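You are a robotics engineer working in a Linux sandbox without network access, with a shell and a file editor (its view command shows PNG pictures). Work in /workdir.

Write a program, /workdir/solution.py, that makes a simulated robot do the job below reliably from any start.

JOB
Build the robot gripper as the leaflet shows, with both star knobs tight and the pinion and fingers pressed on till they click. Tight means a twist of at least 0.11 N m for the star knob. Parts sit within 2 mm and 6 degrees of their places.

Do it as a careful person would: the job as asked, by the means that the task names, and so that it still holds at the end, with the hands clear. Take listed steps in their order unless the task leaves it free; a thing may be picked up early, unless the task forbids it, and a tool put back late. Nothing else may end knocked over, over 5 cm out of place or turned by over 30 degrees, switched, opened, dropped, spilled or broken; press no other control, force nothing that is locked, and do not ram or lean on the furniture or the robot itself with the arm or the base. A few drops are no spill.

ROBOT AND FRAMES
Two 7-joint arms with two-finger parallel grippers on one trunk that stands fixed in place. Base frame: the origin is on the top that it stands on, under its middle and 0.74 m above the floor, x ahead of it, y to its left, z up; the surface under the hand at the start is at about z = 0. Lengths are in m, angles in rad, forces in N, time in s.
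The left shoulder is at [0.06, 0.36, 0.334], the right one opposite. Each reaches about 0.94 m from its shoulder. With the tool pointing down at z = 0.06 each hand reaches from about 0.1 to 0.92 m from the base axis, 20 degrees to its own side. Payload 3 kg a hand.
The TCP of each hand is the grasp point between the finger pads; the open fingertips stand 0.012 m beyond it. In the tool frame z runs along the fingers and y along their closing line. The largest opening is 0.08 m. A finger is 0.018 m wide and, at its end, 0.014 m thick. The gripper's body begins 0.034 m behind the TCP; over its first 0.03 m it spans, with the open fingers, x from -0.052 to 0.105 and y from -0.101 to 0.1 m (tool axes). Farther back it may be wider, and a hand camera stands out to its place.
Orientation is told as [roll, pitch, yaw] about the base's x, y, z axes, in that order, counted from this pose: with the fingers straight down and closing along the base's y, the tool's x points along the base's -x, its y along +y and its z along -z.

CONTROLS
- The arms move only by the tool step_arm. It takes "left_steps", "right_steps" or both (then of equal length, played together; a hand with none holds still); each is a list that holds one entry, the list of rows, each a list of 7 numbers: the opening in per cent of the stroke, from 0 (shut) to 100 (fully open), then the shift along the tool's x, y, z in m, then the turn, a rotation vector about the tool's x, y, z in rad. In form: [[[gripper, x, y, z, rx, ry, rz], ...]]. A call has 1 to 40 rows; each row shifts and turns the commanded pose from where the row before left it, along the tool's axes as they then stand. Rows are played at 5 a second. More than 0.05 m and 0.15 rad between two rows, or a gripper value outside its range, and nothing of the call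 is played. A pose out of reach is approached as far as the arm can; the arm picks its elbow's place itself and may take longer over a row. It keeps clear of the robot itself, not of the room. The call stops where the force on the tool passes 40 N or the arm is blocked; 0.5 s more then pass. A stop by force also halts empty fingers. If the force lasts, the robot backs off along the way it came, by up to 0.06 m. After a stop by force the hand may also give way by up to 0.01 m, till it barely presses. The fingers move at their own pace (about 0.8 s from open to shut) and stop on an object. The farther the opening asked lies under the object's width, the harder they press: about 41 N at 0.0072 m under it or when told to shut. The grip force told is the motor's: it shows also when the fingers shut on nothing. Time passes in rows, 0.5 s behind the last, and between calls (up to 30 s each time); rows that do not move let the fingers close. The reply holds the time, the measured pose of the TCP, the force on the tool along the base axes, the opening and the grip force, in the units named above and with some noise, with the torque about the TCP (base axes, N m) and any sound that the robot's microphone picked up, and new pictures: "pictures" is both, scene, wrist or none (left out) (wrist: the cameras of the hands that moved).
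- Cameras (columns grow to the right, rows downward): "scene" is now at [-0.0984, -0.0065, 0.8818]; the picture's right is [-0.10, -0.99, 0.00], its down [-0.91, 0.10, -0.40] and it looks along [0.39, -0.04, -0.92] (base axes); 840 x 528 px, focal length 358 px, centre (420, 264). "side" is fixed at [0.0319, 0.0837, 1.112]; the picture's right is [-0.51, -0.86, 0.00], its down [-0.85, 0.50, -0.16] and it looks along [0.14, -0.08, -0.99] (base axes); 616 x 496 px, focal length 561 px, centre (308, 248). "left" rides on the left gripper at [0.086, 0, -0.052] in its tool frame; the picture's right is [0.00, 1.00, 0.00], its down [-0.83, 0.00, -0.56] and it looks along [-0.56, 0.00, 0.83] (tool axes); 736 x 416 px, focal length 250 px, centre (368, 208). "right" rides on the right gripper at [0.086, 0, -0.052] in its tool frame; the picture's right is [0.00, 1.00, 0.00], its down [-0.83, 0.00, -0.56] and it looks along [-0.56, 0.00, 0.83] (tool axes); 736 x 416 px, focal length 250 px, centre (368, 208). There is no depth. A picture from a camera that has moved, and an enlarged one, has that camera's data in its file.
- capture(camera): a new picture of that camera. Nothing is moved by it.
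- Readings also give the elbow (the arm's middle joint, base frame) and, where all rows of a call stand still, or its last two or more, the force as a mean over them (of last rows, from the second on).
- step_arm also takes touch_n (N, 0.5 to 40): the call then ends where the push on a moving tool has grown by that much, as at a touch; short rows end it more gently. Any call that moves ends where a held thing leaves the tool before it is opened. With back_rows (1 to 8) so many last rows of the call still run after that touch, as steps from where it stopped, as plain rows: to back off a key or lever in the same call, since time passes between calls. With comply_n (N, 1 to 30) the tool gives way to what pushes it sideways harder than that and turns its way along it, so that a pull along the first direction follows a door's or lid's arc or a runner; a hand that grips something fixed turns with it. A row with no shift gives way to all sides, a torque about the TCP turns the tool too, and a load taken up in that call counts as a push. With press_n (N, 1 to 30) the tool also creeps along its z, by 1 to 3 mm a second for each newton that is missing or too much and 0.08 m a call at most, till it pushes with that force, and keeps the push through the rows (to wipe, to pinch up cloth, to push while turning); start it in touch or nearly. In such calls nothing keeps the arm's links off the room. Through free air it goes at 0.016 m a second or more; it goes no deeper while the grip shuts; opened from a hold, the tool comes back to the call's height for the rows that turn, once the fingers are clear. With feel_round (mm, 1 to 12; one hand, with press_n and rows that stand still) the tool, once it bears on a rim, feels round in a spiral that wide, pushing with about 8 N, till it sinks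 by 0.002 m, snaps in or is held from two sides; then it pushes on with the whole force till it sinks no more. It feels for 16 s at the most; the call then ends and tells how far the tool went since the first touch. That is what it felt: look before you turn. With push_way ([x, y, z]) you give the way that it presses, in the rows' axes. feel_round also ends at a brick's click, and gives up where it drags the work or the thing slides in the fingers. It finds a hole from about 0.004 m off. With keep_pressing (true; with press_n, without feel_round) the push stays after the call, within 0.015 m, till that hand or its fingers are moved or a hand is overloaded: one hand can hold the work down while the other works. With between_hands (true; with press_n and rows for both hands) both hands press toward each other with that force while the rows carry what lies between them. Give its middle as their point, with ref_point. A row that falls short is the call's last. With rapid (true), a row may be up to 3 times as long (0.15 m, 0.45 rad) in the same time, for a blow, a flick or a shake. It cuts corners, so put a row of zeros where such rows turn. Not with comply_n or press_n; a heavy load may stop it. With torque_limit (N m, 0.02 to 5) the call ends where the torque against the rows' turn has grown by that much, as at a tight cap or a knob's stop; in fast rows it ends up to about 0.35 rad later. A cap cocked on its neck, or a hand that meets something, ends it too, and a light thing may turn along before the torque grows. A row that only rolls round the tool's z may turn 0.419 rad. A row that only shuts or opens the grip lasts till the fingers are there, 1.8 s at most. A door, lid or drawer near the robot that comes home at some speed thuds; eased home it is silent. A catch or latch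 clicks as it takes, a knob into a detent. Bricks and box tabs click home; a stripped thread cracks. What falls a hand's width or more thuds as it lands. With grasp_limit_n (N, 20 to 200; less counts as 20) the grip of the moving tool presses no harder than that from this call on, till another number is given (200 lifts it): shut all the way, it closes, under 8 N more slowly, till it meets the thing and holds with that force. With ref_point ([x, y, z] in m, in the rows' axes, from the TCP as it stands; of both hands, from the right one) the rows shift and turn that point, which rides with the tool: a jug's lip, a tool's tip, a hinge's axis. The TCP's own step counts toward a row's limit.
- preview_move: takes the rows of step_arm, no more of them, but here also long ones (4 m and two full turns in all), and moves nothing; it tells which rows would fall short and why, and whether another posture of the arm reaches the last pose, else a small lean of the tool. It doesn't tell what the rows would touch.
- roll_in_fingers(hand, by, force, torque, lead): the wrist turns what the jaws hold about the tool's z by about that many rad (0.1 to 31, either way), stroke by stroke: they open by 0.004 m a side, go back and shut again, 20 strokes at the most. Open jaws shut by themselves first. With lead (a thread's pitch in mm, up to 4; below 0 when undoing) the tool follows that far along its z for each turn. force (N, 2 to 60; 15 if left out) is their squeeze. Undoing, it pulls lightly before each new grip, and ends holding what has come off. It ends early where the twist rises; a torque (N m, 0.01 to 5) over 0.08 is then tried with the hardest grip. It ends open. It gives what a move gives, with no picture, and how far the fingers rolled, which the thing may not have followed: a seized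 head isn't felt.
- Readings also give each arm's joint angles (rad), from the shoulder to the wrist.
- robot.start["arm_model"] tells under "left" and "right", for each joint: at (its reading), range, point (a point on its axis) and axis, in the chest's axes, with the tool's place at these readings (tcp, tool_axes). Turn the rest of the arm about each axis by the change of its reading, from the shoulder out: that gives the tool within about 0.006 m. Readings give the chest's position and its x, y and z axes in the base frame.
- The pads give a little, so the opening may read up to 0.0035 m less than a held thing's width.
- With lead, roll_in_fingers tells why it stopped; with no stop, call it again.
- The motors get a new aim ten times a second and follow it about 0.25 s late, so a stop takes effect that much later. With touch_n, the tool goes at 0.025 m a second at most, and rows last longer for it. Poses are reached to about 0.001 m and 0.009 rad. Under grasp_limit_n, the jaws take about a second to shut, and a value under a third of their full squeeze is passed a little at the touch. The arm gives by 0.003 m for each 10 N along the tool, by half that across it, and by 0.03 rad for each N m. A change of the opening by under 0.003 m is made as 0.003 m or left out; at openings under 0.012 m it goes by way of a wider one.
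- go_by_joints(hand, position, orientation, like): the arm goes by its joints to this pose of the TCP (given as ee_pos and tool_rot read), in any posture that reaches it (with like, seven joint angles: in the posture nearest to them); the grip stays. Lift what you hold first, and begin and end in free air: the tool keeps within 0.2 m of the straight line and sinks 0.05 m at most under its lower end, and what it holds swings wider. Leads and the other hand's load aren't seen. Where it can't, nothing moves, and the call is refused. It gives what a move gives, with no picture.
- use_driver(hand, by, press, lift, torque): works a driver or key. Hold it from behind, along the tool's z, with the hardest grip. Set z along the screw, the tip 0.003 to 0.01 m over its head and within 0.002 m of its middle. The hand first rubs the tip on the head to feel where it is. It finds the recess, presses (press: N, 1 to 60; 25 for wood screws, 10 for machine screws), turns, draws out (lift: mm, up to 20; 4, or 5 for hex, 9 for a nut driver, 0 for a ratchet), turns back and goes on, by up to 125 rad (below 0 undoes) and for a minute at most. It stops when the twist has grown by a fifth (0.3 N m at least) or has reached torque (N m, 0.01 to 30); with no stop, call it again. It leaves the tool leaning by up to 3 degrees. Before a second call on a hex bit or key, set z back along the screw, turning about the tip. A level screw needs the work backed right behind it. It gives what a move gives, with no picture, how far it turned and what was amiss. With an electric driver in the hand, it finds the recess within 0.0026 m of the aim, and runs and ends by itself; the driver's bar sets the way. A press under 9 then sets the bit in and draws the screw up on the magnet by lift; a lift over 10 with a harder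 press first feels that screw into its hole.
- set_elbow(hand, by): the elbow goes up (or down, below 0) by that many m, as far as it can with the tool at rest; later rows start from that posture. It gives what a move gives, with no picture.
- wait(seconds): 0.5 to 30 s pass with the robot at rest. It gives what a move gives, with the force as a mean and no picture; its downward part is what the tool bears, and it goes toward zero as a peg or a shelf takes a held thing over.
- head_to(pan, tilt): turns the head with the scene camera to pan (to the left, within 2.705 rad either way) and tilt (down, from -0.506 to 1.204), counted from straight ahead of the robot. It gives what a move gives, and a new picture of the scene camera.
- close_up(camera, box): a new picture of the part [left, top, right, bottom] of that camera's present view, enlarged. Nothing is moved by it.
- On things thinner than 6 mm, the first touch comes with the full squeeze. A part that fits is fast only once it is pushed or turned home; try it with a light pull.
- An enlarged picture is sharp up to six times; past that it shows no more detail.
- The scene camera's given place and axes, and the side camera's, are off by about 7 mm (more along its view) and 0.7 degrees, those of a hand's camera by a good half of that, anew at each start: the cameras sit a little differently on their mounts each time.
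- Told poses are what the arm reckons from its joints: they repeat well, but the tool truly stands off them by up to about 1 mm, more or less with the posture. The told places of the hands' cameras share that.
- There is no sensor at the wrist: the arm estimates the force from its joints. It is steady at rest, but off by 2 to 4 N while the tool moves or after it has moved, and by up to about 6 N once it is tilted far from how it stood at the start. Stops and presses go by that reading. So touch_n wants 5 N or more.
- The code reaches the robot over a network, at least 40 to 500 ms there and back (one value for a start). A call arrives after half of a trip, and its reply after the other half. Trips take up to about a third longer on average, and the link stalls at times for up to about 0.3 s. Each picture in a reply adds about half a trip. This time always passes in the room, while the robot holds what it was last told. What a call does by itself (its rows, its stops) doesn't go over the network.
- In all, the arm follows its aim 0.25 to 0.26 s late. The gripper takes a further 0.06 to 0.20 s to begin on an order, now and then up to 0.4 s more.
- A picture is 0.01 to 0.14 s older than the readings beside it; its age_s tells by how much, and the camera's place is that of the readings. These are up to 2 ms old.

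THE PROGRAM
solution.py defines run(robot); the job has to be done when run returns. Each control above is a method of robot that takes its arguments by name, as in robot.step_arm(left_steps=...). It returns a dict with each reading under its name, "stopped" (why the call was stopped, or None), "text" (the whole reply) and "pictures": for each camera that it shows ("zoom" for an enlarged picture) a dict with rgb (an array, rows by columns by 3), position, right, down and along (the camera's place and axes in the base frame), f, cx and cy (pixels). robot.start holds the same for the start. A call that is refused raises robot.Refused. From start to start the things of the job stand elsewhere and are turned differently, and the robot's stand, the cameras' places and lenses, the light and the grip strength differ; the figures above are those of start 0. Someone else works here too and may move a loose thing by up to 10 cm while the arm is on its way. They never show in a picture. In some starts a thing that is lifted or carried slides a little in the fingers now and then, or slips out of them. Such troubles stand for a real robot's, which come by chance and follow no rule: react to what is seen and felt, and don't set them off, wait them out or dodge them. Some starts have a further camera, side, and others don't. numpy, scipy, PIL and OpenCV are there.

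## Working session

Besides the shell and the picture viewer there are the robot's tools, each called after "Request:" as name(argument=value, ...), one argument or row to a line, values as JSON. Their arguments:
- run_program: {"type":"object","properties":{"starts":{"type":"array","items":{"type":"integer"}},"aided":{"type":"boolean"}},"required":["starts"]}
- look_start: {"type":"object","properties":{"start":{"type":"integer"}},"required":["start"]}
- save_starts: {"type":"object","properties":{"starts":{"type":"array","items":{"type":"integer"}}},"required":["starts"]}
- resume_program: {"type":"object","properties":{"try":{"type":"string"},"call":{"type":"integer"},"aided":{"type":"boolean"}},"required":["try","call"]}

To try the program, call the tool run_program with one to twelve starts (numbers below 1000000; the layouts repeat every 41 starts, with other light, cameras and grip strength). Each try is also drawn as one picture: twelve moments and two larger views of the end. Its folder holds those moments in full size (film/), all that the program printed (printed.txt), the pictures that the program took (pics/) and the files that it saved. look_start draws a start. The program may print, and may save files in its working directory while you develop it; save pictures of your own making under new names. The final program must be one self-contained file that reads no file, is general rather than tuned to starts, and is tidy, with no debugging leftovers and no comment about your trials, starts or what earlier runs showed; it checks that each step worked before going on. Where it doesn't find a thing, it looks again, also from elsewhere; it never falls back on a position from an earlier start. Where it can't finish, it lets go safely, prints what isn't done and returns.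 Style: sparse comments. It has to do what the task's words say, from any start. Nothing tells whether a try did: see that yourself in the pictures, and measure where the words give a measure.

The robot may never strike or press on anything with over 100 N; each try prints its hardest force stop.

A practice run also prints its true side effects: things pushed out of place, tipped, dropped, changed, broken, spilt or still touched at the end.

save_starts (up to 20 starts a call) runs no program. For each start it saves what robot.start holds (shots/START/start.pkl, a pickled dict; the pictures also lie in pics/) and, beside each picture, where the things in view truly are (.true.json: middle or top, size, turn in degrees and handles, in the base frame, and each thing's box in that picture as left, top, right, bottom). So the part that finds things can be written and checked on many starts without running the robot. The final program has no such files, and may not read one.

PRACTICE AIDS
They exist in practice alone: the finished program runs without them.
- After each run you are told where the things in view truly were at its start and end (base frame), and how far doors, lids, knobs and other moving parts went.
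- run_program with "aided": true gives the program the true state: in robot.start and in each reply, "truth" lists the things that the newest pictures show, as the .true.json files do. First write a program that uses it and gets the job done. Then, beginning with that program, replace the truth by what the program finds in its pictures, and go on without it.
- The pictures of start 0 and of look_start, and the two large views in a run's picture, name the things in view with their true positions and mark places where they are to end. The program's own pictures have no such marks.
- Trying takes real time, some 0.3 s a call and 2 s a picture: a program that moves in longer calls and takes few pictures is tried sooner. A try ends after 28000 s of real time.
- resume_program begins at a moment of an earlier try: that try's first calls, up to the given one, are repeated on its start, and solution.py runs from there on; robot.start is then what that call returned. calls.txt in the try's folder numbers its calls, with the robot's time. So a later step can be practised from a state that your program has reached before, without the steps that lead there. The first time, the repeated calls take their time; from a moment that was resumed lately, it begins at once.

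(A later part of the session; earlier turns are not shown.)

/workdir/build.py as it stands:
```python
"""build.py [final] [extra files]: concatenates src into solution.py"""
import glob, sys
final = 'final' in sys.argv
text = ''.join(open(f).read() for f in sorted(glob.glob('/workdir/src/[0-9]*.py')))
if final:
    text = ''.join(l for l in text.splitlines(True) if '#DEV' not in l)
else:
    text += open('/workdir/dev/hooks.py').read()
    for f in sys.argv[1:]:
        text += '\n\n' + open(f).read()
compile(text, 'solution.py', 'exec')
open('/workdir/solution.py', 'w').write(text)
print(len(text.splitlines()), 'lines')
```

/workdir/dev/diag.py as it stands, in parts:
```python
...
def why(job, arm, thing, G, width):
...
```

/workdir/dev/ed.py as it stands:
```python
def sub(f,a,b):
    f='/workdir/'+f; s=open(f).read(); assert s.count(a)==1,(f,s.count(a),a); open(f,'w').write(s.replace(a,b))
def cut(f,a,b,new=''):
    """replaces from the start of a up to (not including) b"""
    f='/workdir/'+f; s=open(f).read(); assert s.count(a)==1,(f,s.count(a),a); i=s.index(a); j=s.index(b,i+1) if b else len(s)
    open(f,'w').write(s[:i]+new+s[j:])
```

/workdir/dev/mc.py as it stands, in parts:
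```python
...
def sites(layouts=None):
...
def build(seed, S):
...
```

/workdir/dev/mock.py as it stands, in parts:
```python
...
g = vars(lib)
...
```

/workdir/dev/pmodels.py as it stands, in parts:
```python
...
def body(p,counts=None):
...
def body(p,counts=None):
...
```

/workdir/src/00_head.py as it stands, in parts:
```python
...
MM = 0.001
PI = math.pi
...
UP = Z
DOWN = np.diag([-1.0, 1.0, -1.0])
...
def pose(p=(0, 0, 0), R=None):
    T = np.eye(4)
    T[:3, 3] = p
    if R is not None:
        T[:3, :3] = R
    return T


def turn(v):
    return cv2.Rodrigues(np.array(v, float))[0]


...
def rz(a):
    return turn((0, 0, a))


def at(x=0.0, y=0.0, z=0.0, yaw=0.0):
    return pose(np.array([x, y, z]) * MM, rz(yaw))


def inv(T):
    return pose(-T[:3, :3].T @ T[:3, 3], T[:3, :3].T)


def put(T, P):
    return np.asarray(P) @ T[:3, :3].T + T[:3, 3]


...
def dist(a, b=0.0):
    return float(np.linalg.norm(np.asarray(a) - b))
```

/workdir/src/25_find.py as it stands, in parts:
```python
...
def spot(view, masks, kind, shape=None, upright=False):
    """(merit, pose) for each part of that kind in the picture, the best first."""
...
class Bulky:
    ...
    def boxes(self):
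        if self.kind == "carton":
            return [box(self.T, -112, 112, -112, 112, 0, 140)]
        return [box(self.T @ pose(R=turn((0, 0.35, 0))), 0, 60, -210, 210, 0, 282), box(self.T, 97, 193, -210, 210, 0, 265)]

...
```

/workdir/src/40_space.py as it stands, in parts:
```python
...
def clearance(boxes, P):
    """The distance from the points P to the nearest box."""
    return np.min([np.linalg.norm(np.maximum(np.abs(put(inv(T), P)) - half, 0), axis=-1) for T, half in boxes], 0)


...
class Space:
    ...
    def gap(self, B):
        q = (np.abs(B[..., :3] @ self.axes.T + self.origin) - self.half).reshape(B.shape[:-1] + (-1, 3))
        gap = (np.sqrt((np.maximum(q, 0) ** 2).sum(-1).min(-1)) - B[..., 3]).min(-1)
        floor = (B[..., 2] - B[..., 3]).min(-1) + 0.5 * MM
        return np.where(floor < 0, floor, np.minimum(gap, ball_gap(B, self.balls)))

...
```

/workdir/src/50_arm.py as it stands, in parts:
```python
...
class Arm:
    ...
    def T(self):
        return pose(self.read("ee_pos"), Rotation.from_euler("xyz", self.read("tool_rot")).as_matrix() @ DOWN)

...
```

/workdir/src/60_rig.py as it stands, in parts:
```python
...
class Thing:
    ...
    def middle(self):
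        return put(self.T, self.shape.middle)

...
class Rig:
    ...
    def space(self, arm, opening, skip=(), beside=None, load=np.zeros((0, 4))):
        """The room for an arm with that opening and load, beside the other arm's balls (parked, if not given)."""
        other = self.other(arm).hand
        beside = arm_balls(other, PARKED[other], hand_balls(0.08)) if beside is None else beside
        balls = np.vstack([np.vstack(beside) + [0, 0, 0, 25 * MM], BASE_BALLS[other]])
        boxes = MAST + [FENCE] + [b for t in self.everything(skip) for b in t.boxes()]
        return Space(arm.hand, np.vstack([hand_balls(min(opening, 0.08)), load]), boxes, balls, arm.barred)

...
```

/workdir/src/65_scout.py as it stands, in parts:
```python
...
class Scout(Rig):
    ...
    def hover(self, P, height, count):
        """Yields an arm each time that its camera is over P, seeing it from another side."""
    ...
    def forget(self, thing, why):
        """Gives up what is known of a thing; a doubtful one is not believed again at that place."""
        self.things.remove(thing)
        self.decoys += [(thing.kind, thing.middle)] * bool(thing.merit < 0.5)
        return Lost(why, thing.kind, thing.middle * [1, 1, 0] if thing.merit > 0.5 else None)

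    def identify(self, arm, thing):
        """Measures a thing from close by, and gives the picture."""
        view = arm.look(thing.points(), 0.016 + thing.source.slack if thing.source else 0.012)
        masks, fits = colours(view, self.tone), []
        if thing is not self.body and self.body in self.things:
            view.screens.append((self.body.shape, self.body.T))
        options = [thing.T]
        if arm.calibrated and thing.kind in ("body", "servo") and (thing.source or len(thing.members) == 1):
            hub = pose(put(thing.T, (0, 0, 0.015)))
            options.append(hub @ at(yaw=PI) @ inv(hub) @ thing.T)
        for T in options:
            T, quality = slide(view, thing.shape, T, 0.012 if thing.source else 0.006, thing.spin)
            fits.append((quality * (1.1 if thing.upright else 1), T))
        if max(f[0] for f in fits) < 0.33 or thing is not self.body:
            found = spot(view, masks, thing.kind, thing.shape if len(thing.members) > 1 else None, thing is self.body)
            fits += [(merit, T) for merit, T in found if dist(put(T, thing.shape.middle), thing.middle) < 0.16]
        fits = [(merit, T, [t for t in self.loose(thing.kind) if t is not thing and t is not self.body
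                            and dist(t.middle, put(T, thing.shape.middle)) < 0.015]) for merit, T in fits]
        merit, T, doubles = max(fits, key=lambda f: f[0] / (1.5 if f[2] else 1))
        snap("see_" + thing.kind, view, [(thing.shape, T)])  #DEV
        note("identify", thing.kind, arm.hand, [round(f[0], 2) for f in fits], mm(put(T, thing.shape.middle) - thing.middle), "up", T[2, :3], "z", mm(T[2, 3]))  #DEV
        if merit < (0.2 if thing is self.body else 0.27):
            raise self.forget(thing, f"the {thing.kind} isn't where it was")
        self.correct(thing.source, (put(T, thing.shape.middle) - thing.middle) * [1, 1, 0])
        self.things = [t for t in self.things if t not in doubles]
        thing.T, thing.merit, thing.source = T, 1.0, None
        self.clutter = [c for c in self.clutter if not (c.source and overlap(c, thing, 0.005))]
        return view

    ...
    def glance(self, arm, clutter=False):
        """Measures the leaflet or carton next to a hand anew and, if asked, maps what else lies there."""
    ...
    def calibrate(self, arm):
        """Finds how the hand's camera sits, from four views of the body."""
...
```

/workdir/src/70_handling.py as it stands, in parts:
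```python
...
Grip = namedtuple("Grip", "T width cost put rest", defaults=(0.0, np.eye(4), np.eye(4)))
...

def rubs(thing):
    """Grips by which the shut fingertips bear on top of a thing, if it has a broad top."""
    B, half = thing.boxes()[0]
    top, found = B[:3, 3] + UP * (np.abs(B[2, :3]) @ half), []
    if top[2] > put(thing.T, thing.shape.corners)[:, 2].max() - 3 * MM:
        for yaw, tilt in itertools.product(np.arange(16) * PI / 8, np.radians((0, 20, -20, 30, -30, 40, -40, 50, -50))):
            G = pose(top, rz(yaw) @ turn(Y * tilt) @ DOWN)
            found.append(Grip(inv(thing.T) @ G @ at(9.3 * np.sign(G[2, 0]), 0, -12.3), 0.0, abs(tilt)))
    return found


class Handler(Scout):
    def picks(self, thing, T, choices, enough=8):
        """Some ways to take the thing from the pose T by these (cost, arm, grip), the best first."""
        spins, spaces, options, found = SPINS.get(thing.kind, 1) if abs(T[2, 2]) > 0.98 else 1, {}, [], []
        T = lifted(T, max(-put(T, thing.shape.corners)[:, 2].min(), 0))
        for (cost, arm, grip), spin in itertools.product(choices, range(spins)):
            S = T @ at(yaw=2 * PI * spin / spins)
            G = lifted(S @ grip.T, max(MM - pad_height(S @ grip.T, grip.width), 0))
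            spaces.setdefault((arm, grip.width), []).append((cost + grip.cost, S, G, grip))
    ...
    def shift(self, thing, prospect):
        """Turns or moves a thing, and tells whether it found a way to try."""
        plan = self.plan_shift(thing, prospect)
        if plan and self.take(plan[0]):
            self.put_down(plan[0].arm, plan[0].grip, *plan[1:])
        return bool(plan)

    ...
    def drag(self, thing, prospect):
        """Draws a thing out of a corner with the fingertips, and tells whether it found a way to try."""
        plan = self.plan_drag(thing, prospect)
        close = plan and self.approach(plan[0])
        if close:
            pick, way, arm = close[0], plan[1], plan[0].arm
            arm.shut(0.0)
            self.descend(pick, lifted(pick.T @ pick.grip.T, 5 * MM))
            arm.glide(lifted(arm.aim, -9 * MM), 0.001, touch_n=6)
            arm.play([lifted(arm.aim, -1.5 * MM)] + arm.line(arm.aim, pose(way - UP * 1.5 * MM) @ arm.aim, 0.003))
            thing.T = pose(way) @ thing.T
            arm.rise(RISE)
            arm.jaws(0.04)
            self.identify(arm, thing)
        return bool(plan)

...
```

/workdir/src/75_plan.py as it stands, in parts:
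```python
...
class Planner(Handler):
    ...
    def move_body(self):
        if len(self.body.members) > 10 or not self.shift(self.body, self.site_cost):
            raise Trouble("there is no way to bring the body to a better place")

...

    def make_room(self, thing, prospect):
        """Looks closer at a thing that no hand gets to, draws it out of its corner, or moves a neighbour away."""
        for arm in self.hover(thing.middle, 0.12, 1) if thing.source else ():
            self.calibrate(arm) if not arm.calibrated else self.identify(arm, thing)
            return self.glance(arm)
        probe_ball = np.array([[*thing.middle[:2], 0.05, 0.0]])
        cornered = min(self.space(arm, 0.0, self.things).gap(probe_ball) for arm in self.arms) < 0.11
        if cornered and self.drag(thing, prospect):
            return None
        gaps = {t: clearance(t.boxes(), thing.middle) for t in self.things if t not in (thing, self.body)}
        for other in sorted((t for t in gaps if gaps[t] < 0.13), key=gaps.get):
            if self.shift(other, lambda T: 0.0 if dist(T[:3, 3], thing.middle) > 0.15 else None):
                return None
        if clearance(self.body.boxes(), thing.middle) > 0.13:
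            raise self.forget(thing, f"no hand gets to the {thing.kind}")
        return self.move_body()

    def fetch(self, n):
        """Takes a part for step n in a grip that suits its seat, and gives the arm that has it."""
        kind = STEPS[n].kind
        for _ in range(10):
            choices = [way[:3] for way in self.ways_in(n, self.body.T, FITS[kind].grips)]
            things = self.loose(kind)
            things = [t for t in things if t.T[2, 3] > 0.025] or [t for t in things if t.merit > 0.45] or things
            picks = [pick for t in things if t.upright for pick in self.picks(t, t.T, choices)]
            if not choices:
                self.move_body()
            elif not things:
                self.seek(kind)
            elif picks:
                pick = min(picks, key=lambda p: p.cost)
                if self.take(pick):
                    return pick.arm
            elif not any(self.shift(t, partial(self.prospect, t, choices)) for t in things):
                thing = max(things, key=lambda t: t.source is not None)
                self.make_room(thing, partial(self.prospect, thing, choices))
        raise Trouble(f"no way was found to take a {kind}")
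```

```bash
cd /workdir; python - <<'E'
import sys; sys.path.insert(0,'dev')
from ed import *
sub('src/65_scout.py', """            found = spot(view, masks, thing.kind, thing.shape if len(thing.members) > 1 else None, thing is self.body)
""", """            found = spot(view, masks, thing.kind, thing.shape if len(thing.members) > 1 else None,
                         thing is self.body and thing.upright)
""")
E
pkill -f mc.py; cat /tmp/mc1.log /tmp/mc2.log | grep -c ^ok;  grep -hv ^ok /tmp/mc1.log /tmp/mc2.log | awk '{print $2}' | tr '\n' ' '; cd dev; cat diag.py; cat > t54.py <<'E'
from mc import *
from diag import why
from collections import Counter
S=sites()
for seed in [int(a) for a in sys.argv[1:] if a.isdigit()]:
    job,n,thing,s=build(seed,S)
    R=rubs(thing); picks=job.picks(thing,thing.T,[(0,a,g) for g in R for a in job.arms])
    print(seed,thing.kind,thing.middle.round(3),thing.T[2,:3].round(1),'rubs',len(R),'picks',len(picks),[Counter(why(job,a,thing,thing.T@g.T,0) for g in R).most_common(5) for a in job.arms])
E
python t54.py 30 31 69 76 148 186 205 207 577 592 674 686 693 732 772 774 809 823 839 867 931 936 979 2>&1 | cut -c1-330
```

```text
698
30 31 69 76 148 186 205 207 577 592 674 686 693 732 772 774 809 823 839 867 931 936 979 from mock import *
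import mock
def why(job, arm, thing, G, width):
    sp = job.space(arm, width + 0.012, [thing])
    path = [pose(UP * RISE * k) @ G for k in np.linspace(1, 0, 6)]
    room = sp.tool_room(path).min()
    if room <= MM:
        B = carried(np.array(path), sp.tool)
        best = min([(float((clearance(t.boxes(), B[..., :3]) - B[..., 3]).min()), t.kind) for t in job.everything([thing])]
                   + [(float((clearance(MAST, B[..., :3]) - B[..., 3]).min()), "mast"), (float(ball_gap(B, sp.base).min()), "ownbase"), (float(ball_gap(B, sp.balls).min()), "otherarm"), (float((B[..., 2] - B[..., 3]).min() + 0.002), "floor")])
        return f"{best[1]}{best[0]*1000:.0f}"
    f = [postures(arm.hand, T, margin=0.05) for T in (path[0], path[-1])]
    if not all(len(x) for x in f): return "reach"
    if not sp.stance([path[0], path[-1]]): return f"armroom{sp.arm_room(f[1]).max()*1000:.0f}"
    return "OK"
def make(s):
    Fake.held = {}; job = Job(Fake(s)); populate(job, s)
    for a in job.arms: job.link.robot.q[a.hand] = PARKED[a.hand].copy()
    job.link.now = job.link.robot.reply(); job.find_body()
    return job
if __name__ == "__main__":
    for s in map(int, sys.argv[1:]):
        job = make(s)
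        for t in job.things:
            if t.kind == "body" or not t.upright: continue
            res = {a.hand[0]: [why(job, a, t, lifted(G, max(MM - pad_height(G, g.width), 0)), g.width) for g in FITS[t.kind].grips[:4 if t.kind=="tip" else 1 if t.kind in SPINS else 2] for k in range(0, SPINS.get(t.kind, 1), 2 if SPINS.get(t.kind,1) > 8 else 1) for G in [t.T @ at(yaw=2 * PI * k / SPINS.get(t.kind, 1)) @ g.T]] for a in job.arms}
            if not all("OK" in r for r in res.values()): print(s, t.kind, np.round(t.middle[:2], 2), {k: ("OK" if "OK" in v else sorted(set(v))[:4]) for k, v in res.items()})
30 pinion [ 0.467 -0.274  0.004] [0. 0. 1.] rubs 144 picks 0 [[('cover-4', 74), ('floor-23', 14), ('leaflet-23', 7), ('leaflet-13', 6), ('leaflet-19', 5)], [('cover-4', 74), ('floor-23', 14), ('leaflet-23', 7), ('leaflet-13', 6), ('leaflet-19', 5)]]
31 knob [ 0.519 -0.145  0.009] [0. 1. 0.] rubs 144 picks 16 [[('leaflet-29', 76), ('leaflet-19', 12), ('OK', 9), ('leaflet-23', 7), ('leaflet-26', 6)], [('leaflet-29', 76), ('leaflet-19', 12), ('OK', 8), ('leaflet-23', 7), ('leaflet-26', 6)]]
69 servo [ 0.162 -0.294  0.025] [1.  0.  0.3] rubs 144 picks 14 [[('otherarm-81', 7), ('otherarm-89', 7), ('otherarm-20', 5), ('otherarm-10', 5), ('otherarm-73', 5)], [('ownbase-81', 7), ('ownbase-89', 7), ('ownbase-2', 5), ('ownbase-73', 5), ('ownbase-44', 5)]]
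76 knob [ 0.074 -0.247  0.006] [-0.  0. -1.] rubs 144 picks 0 [[('otherarm-106', 5), ('otherarm-93', 4), ('otherarm-83', 4), ('otherarm-74', 4), ('otherarm-86', 4)], [('ownbase-106', 5), ('ownbase-93', 4), ('ownbase-83', 4), ('ownbase-74', 4), ('ownbase-86', 4)]]
148 pinion [0.105 0.283 0.013] [1.  0.2 0. ] rubs 144 picks 0 [[('ownbase-112', 6), ('ownbase-111', 6), ('ownbase-95', 6), ('ownbase-106', 6), ('ownbase-42', 5)], [('otherarm-112', 6), ('otherarm-111', 6), ('otherarm-95', 6), ('otherarm-106', 6), ('otherarm-42', 5)]]
186 servo [ 0.154 -0.278  0.025] [1.  0.  0.3] rubs 144 picks 16 [[('OK', 7), ('otherarm-62', 5), ('otherarm-80', 5), ('otherarm-12', 5), ('otherarm-42', 4)], [('OK', 7), ('ownbase-80', 5), ('ownbase-43', 4), ('ownbase-90', 4), ('ownbase-42', 4)]]
205 knob [ 0.158 -0.366  0.007] [0. 0. 1.] rubs 144 picks 0 [[('otherarm-108', 5), ('otherarm-21', 5), ('otherarm-95', 5), ('otherarm-110', 4), ('otherarm-90', 4)], [('ownbase-108', 5), ('ownbase-21', 5), ('ownbase-95', 5), ('ownbase-110', 4), ('ownbase-90', 4)]]
207 pinion [ 0.181 -0.351  0.004] [0. 0. 1.] rubs 144 picks 0 [[('otherarm-91', 8), ('otherarm-88', 6), ('floor-23', 6), ('otherarm-95', 5), ('otherarm-1', 5)], [('ownbase-91', 8), ('ownbase-88', 6), ('floor-23', 6), ('ownbase-95', 5), ('ownbase-1', 5)]]
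577 spacer [-0.021  0.057  0.009] [0. 0. 1.] rubs 144 picks 0 [[('mast-29', 62), ('mast-24', 18), ('mast-28', 14), ('mast-23', 12), ('mast-25', 6)], [('mast-29', 62), ('mast-24', 18), ('mast-28', 14), ('mast-23', 12), ('mast-25', 6)]]
592 spacer [0.372 0.038 0.009] [0. 0. 1.] rubs 144 picks 16 [[('body-8', 62), ('body-10', 12), ('floor-13', 10), ('body-6', 9), ('body-9', 7)], [('body-8', 62), ('body-10', 12), ('floor-13', 10), ('body-6', 9), ('body-9', 7)]]
674 finger [ 0.015 -0.255  0.017] [ 0.  1. -0.] rubs 144 picks 0 [[('otherarm-96', 9), ('otherarm-93', 8), ('otherarm-108', 6), ('otherarm-69', 5), ('otherarm-70', 4)], [('ownbase-96', 9), ('ownbase-93', 8), ('ownbase-108', 6), ('ownbase-69', 5), ('ownbase-70', 4)]]
686 tip [ 0.128 -0.278  0.01 ] [0. 1. 0.] rubs 144 picks 0 [[('otherarm-101', 6), ('otherarm-104', 5), ('otherarm-115', 4), ('otherarm-77', 4), ('otherarm-14', 4)], [('ownbase-101', 6), ('ownbase-104', 5), ('ownbase-115', 4), ('ownbase-77', 4), ('ownbase-14', 4)]]
693 finger [0.105 0.25  0.017] [ 0.  1. -0.] rubs 144 picks 16 [[('OK', 9), ('ownbase-68', 6), ('reach', 6), ('ownbase-77', 5), ('ownbase-78', 5)], [('OK', 20), ('otherarm-68', 6), ('otherarm-77', 5), ('otherarm-78', 5), ('otherarm-59', 4)]]
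732 pinion [0.345 0.203 0.013] [1.  0.2 0. ] rubs 144 picks 16 [[('OK', 123), ('floor-4', 14), ('reach', 3), ('rack-4', 1), ('rack-5', 1)], [('OK', 109), ('floor-4', 14), ('reach', 3), ('armroom12', 2), ('armroom19', 2)]]
772 pinion [0.071 0.266 0.004] [0. 0. 1.] rubs 144 picks 0 [[('ownbase-110', 7), ('ownbase-109', 7), ('ownbase-78', 7), ('ownbase-96', 6), ('ownbase-85', 5)], [('otherarm-110', 7), ('otherarm-109', 7), ('otherarm-78', 7), ('otherarm-96', 6), ('otherarm-85', 5)]]
774 finger [ 0.066 -0.242  0.007] [-1.   0.  -0.1] rubs 144 picks 0 [[('otherarm-85', 6), ('otherarm-46', 6), ('otherarm-92', 5), ('otherarm-100', 5), ('floor-12', 5)], [('ownbase-85', 6), ('ownbase-46', 6), ('ownbase-92', 5), ('ownbase-100', 5), ('floor-12', 5)]]
809 spacer [ 0.515 -0.118  0.006] [1.  0.1 0. ] rubs 144 picks 5 [[('leaflet-29', 88), ('leaflet-19', 12), ('leaflet-23', 7), ('leaflet-24', 6), ('floor-19', 4)], [('leaflet-29', 88), ('leaflet-19', 12), ('leaflet-23', 7), ('leaflet-24', 6), ('floor-19', 4)]]
823 servo [0.158 0.324 0.02 ] [0. 0. 1.] rubs 0 picks 0 [[], []]
839 finger [ 0.059 -0.248  0.007] [-1.   0.  -0.1] rubs 144 picks 0 [[('otherarm-97', 6), ('otherarm-79', 6), ('otherarm-80', 6), ('otherarm-106', 4), ('otherarm-104', 4)], [('ownbase-97', 6), ('ownbase-79', 6), ('ownbase-80', 6), ('ownbase-106', 4), ('ownbase-104', 4)]]
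867 knob [ 0.383 -0.502  0.009] [0. 1. 0.] rubs 144 picks 0 [[('carton-29', 108), ('carton-24', 6), ('carton-23', 5), ('carton-19', 5), ('carton-22', 3)], [('carton-29', 108), ('carton-24', 6), ('carton-23', 5), ('carton-19', 5), ('carton-22', 3)]]
931 finger [ 0.112 -0.443  0.007] [-1.   0.  -0.1] rubs 144 picks 0 [[('otherarm-100', 5), ('otherarm-83', 5), ('otherarm-104', 5), ('otherarm-102', 4), ('otherarm-71', 4)], [('ownbase-100', 5), ('ownbase-83', 5), ('ownbase-104', 5), ('ownbase-102', 4), ('ownbase-71', 4)]]
936 finger [ 0.063 -0.242  0.01 ] [ 0.  -0.9 -0.4] rubs 144 picks 0 [[('otherarm-61', 7), ('otherarm-93', 5), ('otherarm-95', 5), ('otherarm-88', 4), ('otherarm-107', 4)], [('ownbase-61', 7), ('ownbase-93', 5), ('ownbase-95', 5), ('ownbase-88', 4), ('ownbase-107', 4)]]
979 finger [ 0.033 -0.265  0.007] [ 1.   0.  -0.1] rubs 144 picks 0 [[('otherarm-108', 8), ('otherarm-80', 6), ('otherarm-95', 6), ('otherarm-107', 6), ('otherarm-92', 5)], [('ownbase-108', 8), ('ownbase-80', 6), ('ownbase-95', 6), ('ownbase-107', 6), ('ownbase-92', 5)]]
```

```bash
cd /workdir; python - <<'E'
import sys; sys.path.insert(0,'dev')
from ed import *
cut('src/70_handling.py', "def rubs(thing):", "class Handler", '''def rubs(thing):
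    """Grips by which the shut fingertips bear on the broad top of a thing, at its middle or toward the hand."""
    B, half = thing.boxes()[0]
    top, found = B[:3, 3] + UP * (np.abs(B[2, :3]) @ half), []
    rim = 0.6 * np.delete(half, np.abs(B[2, :3]).argmax()).min()
    if top[2] > put(thing.T, thing.shape.corners)[:, 2].max() - 3 * MM:
        for yaw, tilt, out in itertools.product(np.arange(16) * PI / 8, np.radians(range(-60, 61, 10)), (0, 1)):
            G = pose(top + rz(yaw) @ X * np.sign(tilt) * rim * out, rz(yaw) @ turn(Y * tilt) @ DOWN)
            found.append(Grip(inv(thing.T) @ G @ at(9.3 * np.sign(G[2, 0]), 0, -12.3), 0.0, abs(tilt) + 2 * out))
    return found


''')
cut('src/75_plan.py', "    def make_room(self", "    def fetch(", '''    def draw_out(self, thing, prospect, skip):
        """Draws a thing out of a corner, or at least toward the open, and tells whether it found a way to try."""
        def leeway(T):
            ball = np.array([[*put(T, thing.shape.middle)[:2], 0.05, 0.0]])
            return min(self.space(arm, 0.0, skip).gap(ball) for arm in self.arms)

        def opener(T):
            return -leeway(T) if leeway(T) > leeway(thing.T) + 0.025 else None

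        return leeway(thing.T) < 0.11 and (self.drag(thing, prospect) or self.drag(thing, opener))

    def make_room(self, thing, prospect):
        """Looks closer at a thing that no hand gets to, draws it out of its corner, or moves a neighbour away."""
        for arm in self.hover(thing.middle, 0.12, 1) if thing.source else ():
            self.calibrate(arm) if not arm.calibrated else self.identify(arm, thing)
            self.glance(arm)
            return
        if self.draw_out(thing, prospect, self.things):
            return
        gaps = {t: clearance(t.boxes(), thing.middle) for t in self.things if t not in (thing, self.body)}
        for other in sorted((t for t in gaps if gaps[t] < 0.13), key=gaps.get):
            if self.shift(other, lambda T: 0.0 if dist(T[:3, 3], thing.middle) > 0.15 else None):
                return
        if clearance(self.body.boxes(), thing.middle) > 0.13:
            raise self.forget(thing, f"no hand gets to the {thing.kind}")
        if not self.draw_out(thing, prospect, [thing, *gaps]):
            self.move_body()

''')
sub('src/70_handling.py', '"""Draws a thing out of a corner with the fingertips, and tells whether it found a way to try."""', '"""Draws a thing over the table with the fingertips, and tells whether it found a way to try."""')
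E
cd dev; (timeout 560 python mc.py 30 31 69 76 148 186 205 207 577 592 674 > /tmp/a.log 2>&1 &); timeout 560 python mc.py 686 693 732 772 774 809 823 839 867 931 936 979 > /tmp/b.log 2>&1; sleep 20; cat /tmp/a.log /tmp/b.log | cut -c1-420
```

```text
ok 30 L30 n2 pinion [ 0.467 -0.274] up [0. 0. 1.] cover9 5s | shift pinion False  [ 0.47 -0.27] 0s | drag True 12.0
ok 31 L31 n8 knob [ 0.519 -0.145] up [0. 1. 0.] leaflet12 19s | shift knob False  [ 0.52 -0.15] 0s | drag False 0.0 | drag True 39.0 | shift knob True  [ 0.42 -0.13] 2s | shift knob True up [ 0.42 -0.04] 3s
ok 69 L28 n1 servo [ 0.162 -0.294] up [1.  0.  0.3] foot30 35s | shift servo False  [ 0.18 -0.31] 0s | drag False 0.0 | drag True 39.0 | shift servo False  [ 0.21 -0.29] 0s | drag True 54.0 | shift servo True up [ 0.38 -0.4 ] 3s
ok 76 L35 n8 knob [ 0.074 -0.247] up [-0.  0. -1.] foot43 19s | shift knob False  [ 0.07 -0.25] 1s | drag True 26.0 | shift knob True up [0.4  0.13] 5s | shift knob True up [0.38 0.18] 4s
FAIL 148 L25 n2 pinion [0.105 0.283] up [1.  0.2 0. ] foot7 2s | shift pinion False  [0.11 0.28] 0s | drag False 0.0 | TROUBLE Lost('no hand gets to the pinion') 
ok 186 L22 n1 servo [ 0.154 -0.278] up [1.  0.  0.3] foot25 34s | shift servo False  [ 0.17 -0.29] 0s | drag False 0.0 | drag True 39.0 | shift servo False  [ 0.2  -0.27] 0s | drag True 54.0 | shift servo True up [ 0.2  -0.22] 3s
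FAIL 205 L0 n8 knob [ 0.158 -0.366] up [0. 0. 1.] foot26 19s | shift knob False  [ 0.16 -0.37] 1s | drag False 0.0 | shift finger True  [0.33 0.05] 3s | shift tip True  [ 0.22 -0.16] 2s | shift knob False  [ 0.16 -0.37] 1s | drag False 0.0 | TROUBLE Lost('no hand gets to the knob') 
ok 207 L2 n2 pinion [ 0.181 -0.351] up [0. 0. 1.] foot49 4s | shift pinion False  [ 0.18 -0.35] 0s | drag True 39.0
FAIL 577 L3 n6 spacer [-0.021  0.057] up [0. 0. 1.] mast8 26s | shift spacer False  [-0.02  0.06] 1s | drag False 0.0 | TROUBLE Lost('no hand gets to the spacer') 
FAIL 686 L30 n13 tip [ 0.128 -0.278] up [0. 1. 0.] foot12 2s | shift tip False  [ 0.11 -0.28] 0s | drag False 0.0 | TROUBLE Lost('no hand gets to the tip') 
ok 693 L37 n11 finger [0.105 0.25 ] up [ 0.  1. -0.] foot40 36s | shift finger False  [0.1  0.22] 0s | drag False 0.0 | drag True 39.0 | shift finger True  [0.24 0.01] 4s | shift finger True up [0.26 0.03] 6s
FAIL 732 L35 n2 pinion [0.345 0.203] up [1.  0.2 0. ] rack25 10s | shift pinion False  [0.35 0.2 ] 0s | shift rack False  [0.3  0.16] 3s | TROUBLE Lost('no hand gets to the pinion') 
FAIL 772 L34 n2 pinion [0.071 0.266] up [0. 0. 1.] foot24 26s | shift pinion False  [0.07 0.27] 0s | drag False 0.0 | shift rack True  [0.38 0.28] 2s | TROUBLE Lost('no hand gets to the pinion')  | shift pinion False  [0.07 0.27] 0s | drag False 0.0
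ok 774 L36 n10 finger [ 0.066 -0.242] up [-1.   0.  -0.1] foot48 35s | shift finger False  [ 0.09 -0.24] 1s | drag False 0.0 | drag True 39.0 | shift finger True  [ 0.18 -0.02] 4s | shift finger True up [0.21 0.  ] 4s
ok 809 L30 n5 spacer [ 0.515 -0.118] up [1.  0.1 0. ] leaflet9 37s | shift spacer False  [ 0.51 -0.11] 0s | drag False 0.0 | drag True 39.0 | shift spacer False  [ 0.48 -0.11] 0s | shift spacer False  [ 0.44 -0.11] 0s | drag False 0.0 | drag True 39.0 | shift spacer True  [0.37 0.11] 2s
FAIL 823 L3 n1 servo [0.158 0.324] up [0. 0. 1.] foot26 1s | shift servo False  [0.16 0.32] 0s | drag False 0.0 | TROUBLE Lost('no hand gets to the servo') 
FAIL 839 L19 n11 finger [ 0.059 -0.248] up [-1.   0.  -0.1] foot42 3s | shift finger False  [ 0.04 -0.27] 0s | drag False 0.0 | TROUBLE Lost('no hand gets to the finger')  | shift finger False  [ 0.04 -0.27] 1s
ok 867 L6 n9 knob [ 0.383 -0.502] up [0. 1. 0.] carton14 15s | shift knob False  [ 0.39 -0.51] 0s | drag True 26.0 | shift knob True up [0.34 0.08] 4s
ok 931 L29 n11 finger [ 0.112 -0.443] up [-1.   0.  -0.1] foot13 31s | shift finger False  [ 0.09 -0.47] 0s | drag True 74.0 | shift finger True up [ 0.3  -0.15] 4s
ok 936 L34 n11 finger [ 0.063 -0.242] up [ 0.  -0.9 -0.4] foot48 30s | shift finger False  [ 0.08 -0.25] 0s | drag False 0.0 | drag True 39.0 | shift finger False  [ 0.08 -0.21] 0s | drag True 54.0 | shift finger True up [ 0.28 -0.25] 11s
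FAIL 979 L36 n11 finger [ 0.033 -0.265] up [ 1.   0.  -0.1] foot25 2s | shift finger False  [ 0.   -0.26] 0s | drag False 0.0 | TROUBLE Lost('no hand gets to the finger') 
```

```bash
cd /workdir; pkill -f mc.py; python - <<'E'
import sys; sys.path.insert(0,'dev')
from ed import *
sub('src/75_plan.py', """        if clearance(self.body.boxes(), thing.middle) > 0.13:
            raise self.forget(thing, f"no hand gets to the {thing.kind}")
        if not self.draw_out(thing, prospect, [thing, *gaps]):
            self.move_body()
""", """        if self.draw_out(thing, prospect, [thing]):
            return
        if clearance(self.body.boxes(), thing.middle) > 0.13:
            raise self.forget(thing, f"no hand gets to the {thing.kind}")
        self.move_body()
""")
E
cd dev; (timeout 200 python mc.py 732 674 > /tmp/a.log 2>&1 &); timeout 200 python -u mc.py -v 592 2>&1 | cut -c1-200 | head -50; cat /tmp/a.log | cut -c1-400
```

```text
      shift spacer 170 0 0 []
shift spacer False  [0.37 0.04] 2s
      shift spacer 170 288 17 [np.float64(0.7), np.float64(0.7), np.float64(0.8), np.float64(0.8), np.float64(0.8)]
      shut spacer 0.012 1.0 [0. 0. 0. 0. 0. 0.] hold [ 0. -0.  0.  0.  0. -0.]
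      put spacer [-0.  0.  2.  0.  0. -0.] height -2.0 [0. 0. 0.]
shift spacer True  [ 0.2  -0.04] 3s
      shift spacer 170 0 0 []
shift spacer False  [0.37 0.04] 2s
      shift cover 50 200 5 [np.float64(0.5), np.float64(0.5), np.float64(0.5), np.float64(0.5), np.float64(0.5)]
      shut cover 0.056 1.0 [0. 0. 0. 0. 0. 0.] hold [-0. -0. -0. -0.  0. -0.]
      put cover [ 0.  0.  2.  0.  0. -0.] height -2.0 [0. 0. 0.]
shift cover True  [ 0.36 -0.14] 2s
      shift spacer 170 0 0 []
shift spacer False  [0.37 0.04] 2s
      shift cover 50 134 5 [np.float64(1.2), np.float64(1.2), np.float64(1.4), np.float64(1.4), np.float64(1.4)]
      shut cover 0.056 1.0 [0. 0. 0. 0. 0. 0.] hold [ 0.  0.  0. -0.  0. -0.]
      put cover [-0. -0.  2.  0. -0.  0.] height -2.0 [0. 0. 0.]
shift cover True  [ 0.3  -0.14] 2s
      shift spacer 170 0 0 []
shift spacer False  [0.37 0.04] 1s
      shift cover 50 116 5 [np.float64(0.3), np.float64(0.3), np.float64(0.6), np.float64(0.6), np.float64(0.6)]
      shut cover 0.056 1.0 [0. 0. 0. 0. 0. 0.] hold [-0.  0.  0. -0.  0. -0.]
      put cover [-0. -0.  2.  0.  0.  0.] height -2.0 [0. 0. 0.]
shift cover True  [ 0.3  -0.14] 2s
      shift spacer 170 0 0 []
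shift spacer False  [0.37 0.04] 1s
      shift cover 50 116 5 [np.float64(0.3), np.float64(0.3), np.float64(0.6), np.float64(0.6), np.float64(0.6)]
      shut cover 0.056 1.0 [0. 0. 0. 0. 0. 0.] hold [-0.  0.  0. -0.  0. -0.]
      put cover [-0. -0.  2.  0.  0.  0.] height -2.0 [0. 0. 0.]
shift cover True  [ 0.3  -0.14] 2s
      shift spacer 170 0 0 []
shift spacer False  [0.37 0.04] 1s
      shift cover 50 116 5 [np.float64(0.3), np.float64(0.3), np.float64(0.6), np.float64(0.6), np.float64(0.6)]
      shut cover 0.056 1.0 [0. 0. 0. 0. 0. 0.] hold [-0.  0.  0. -0.  0. -0.]
      put cover [-0. -0.  2.  0.  0.  0.] height -2.0 [0. 0. 0.]
shift cover True  [ 0.3  -0.14] 2s
      shift spacer 170 0 0 []
shift spacer False  [0.37 0.04] 1s
      shift cover 50 116 5 [np.float64(0.3), np.float64(0.3), np.float64(0.6), np.float64(0.6), np.float64(0.6)]
      shut cover 0.056 1.0 [0. 0. 0. 0. 0. 0.] hold [-0.  0.  0. -0.  0. -0.]
      put cover [-0. -0.  2.  0.  0.  0.] height -2.0 [0. 0. 0.]
shift cover True  [ 0.3  -0.14] 2s
      shift spacer 170 0 0 []
shift spacer False  [0.37 0.04] 1s
      shift cover 50 116 5 [np.float64(0.3), np.float64(0.3), np.float64(0.6), np.float64(0.6), np.float64(0.6)]
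      shut cover 0.056 1.0 [0. 0. 0. 0. 0. 0.] hold [-0.  0.  0. -0.  0. -0.]
      put cover [-0. -0.  2.  0.  0.  0.] height -2.0 [0. 0. 0.]
shift cover True  [ 0.3  -0.14] 2s
      shift spacer 170 0 0 []
shift spacer False  [0.37 0.04] 1s
ok 732 L35 n2 pinion [0.345 0.203] up [1.  0.2 0. ] rack25 12s | shift pinion False  [0.35 0.2 ] 0s | shift rack False  [0.3  0.16] 2s | drag True 18.0 | shift pinion True up [0.38 0.06] 3s
FAIL 674 L18 n10 finger [ 0.015 -0.255] up [ 0.  1. -0.] foot35 3s | shift finger False  [-0.01 -0.27] 0s | drag False 0.0 | TROUBLE Lost('no hand gets to the finger') 
```

```bash
cd /workdir; python - <<'E'
import sys; sys.path.insert(0,'dev')
from ed import *
cut('src/75_plan.py', "        gaps = {t: clearance(t.boxes(), thing.middle) for t in self.things if t not in", "    def fetch(", '''        gaps = {t: clearance(t.boxes(), thing.middle) for t in self.things if t is not thing}
        to_body = gaps.pop(self.body)
        for other in sorted((t for t in gaps if gaps[t] < min(0.13, to_body + 0.06)), key=gaps.get):
            if self.shift(other, lambda T: 0.0 if clearance(other.boxes(T), thing.middle) > 0.14 else None):
                return
        if self.draw_out(thing, prospect, [thing]):
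            return
        if to_body > 0.13:
            raise self.forget(thing, f"no hand gets to the {thing.kind}")
        self.move_body()

''')
E
cd dev; timeout 300 python -u mc.py 592 2>&1 | cut -c1-400 | head; cd ..; python build.py; python dev/resume.py 2>&1 | tail -3; cat dev/resume.py
```

```text
ok 592 L18 n5 spacer [0.372 0.038] up [0. 0. 1.] body8 4s | shift spacer False  [0.37 0.04] 1s | drag True 12.0
2576 lines
    f=sys.argv[1]; n=int(os.path.basename(f)[1:5])
      ~~~~~~~~^^^
IndexError: list index out of range
"""resume.py statefile [extra.py] [LEFT=n] [TASKS=k] [LOST=(kind,(x,y,z))]: builds a solution that goes on from a checkpoint"""
import sys, base64, subprocess, os
f=sys.argv[1]; n=int(os.path.basename(f)[1:5])
opts='\n'.join(a for a in sys.argv[2:] if '=' in a)
open('/workdir/dev/xres.py','w').write(f'''import base64
STATE = pickle.loads(base64.b64decode({base64.b64encode(open(f,"rb").read())!r}))
_S["calls"] = {n}
LEFT, TASKS, LOST = STATE["left"], 99, None
{opts}
STATE["left"] = LEFT
_tasks = resumed
def resumed(job, tasks):
    tasks = _tasks(job, tasks)[:TASKS]
    if LOST:
        job.body = job.body or Thing("body", np.eye(4))
        first, todo = tasks[0][1], [Lost("resumed", LOST[0], np.array(LOST[1], float))]
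        def step():
            if todo: raise todo.pop()
            first()
        tasks[0] = (tasks[0][0], step)
    return tasks
_run = run
def run(robot):
    robot.start = dict(STATE["now"], pictures={{}})
    _run(robot)
''')
subprocess.run(['python','/workdir/build.py','/workdir/dev/xres.py']+[a for a in sys.argv[2:] if '=' not in a])
print('resume at call',n)
```

```bash
cd /workdir; ls; wc -l solution.py src/*; cat dev/allmock.sh; ls runs | tail -15
```

```text
build.py
dev
mont2.py
montage.py
old
pics
runs
shots
solution.py
src
start0
truth.py
v
  2576 solution.py
    85 src/00_head.py
   119 src/10_shape.py
   123 src/15_parts.py
   180 src/20_fit.py
   247 src/25_find.py
    68 src/30_kin.py
    40 src/35_balls.py
   181 src/40_space.py
   191 src/50_arm.py
   114 src/60_rig.py
   240 src/65_scout.py
   384 src/70_handling.py
   166 src/75_plan.py
   256 src/80_build.py
    86 src/90_run.py
  5056 total
cd /workdir
L=${@:-$(seq 0 40)}
echo $L | tr ' ' '\n' | timeout 1500 xargs -P2 -n1 python dev/mock.py > /tmp/m0.txt 2>&1
sort -V /tmp/m0.txt | sed 's/Not done.*//; s/shift finger True up/F/g; s/The gripper is built./OK/; s/site \[[^|]*None | //; s/shift //g; s/ True / /g; s/ *0.031//g; s/TROUBLE Trouble/!/g; s/\(\.[0-9][0-9]\)[0-9]\{5,\}/\1/g; s/  */ /g; s/Stopped, since.*/STOP/' | cut -c1-380
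034_start79
034_start80
035_start79
036_start200
036_start201
036_start202
036_start203
036_start204
036_start210
036_start214
036_start222
036_start231
036_start233
036_start236
036_start239
```

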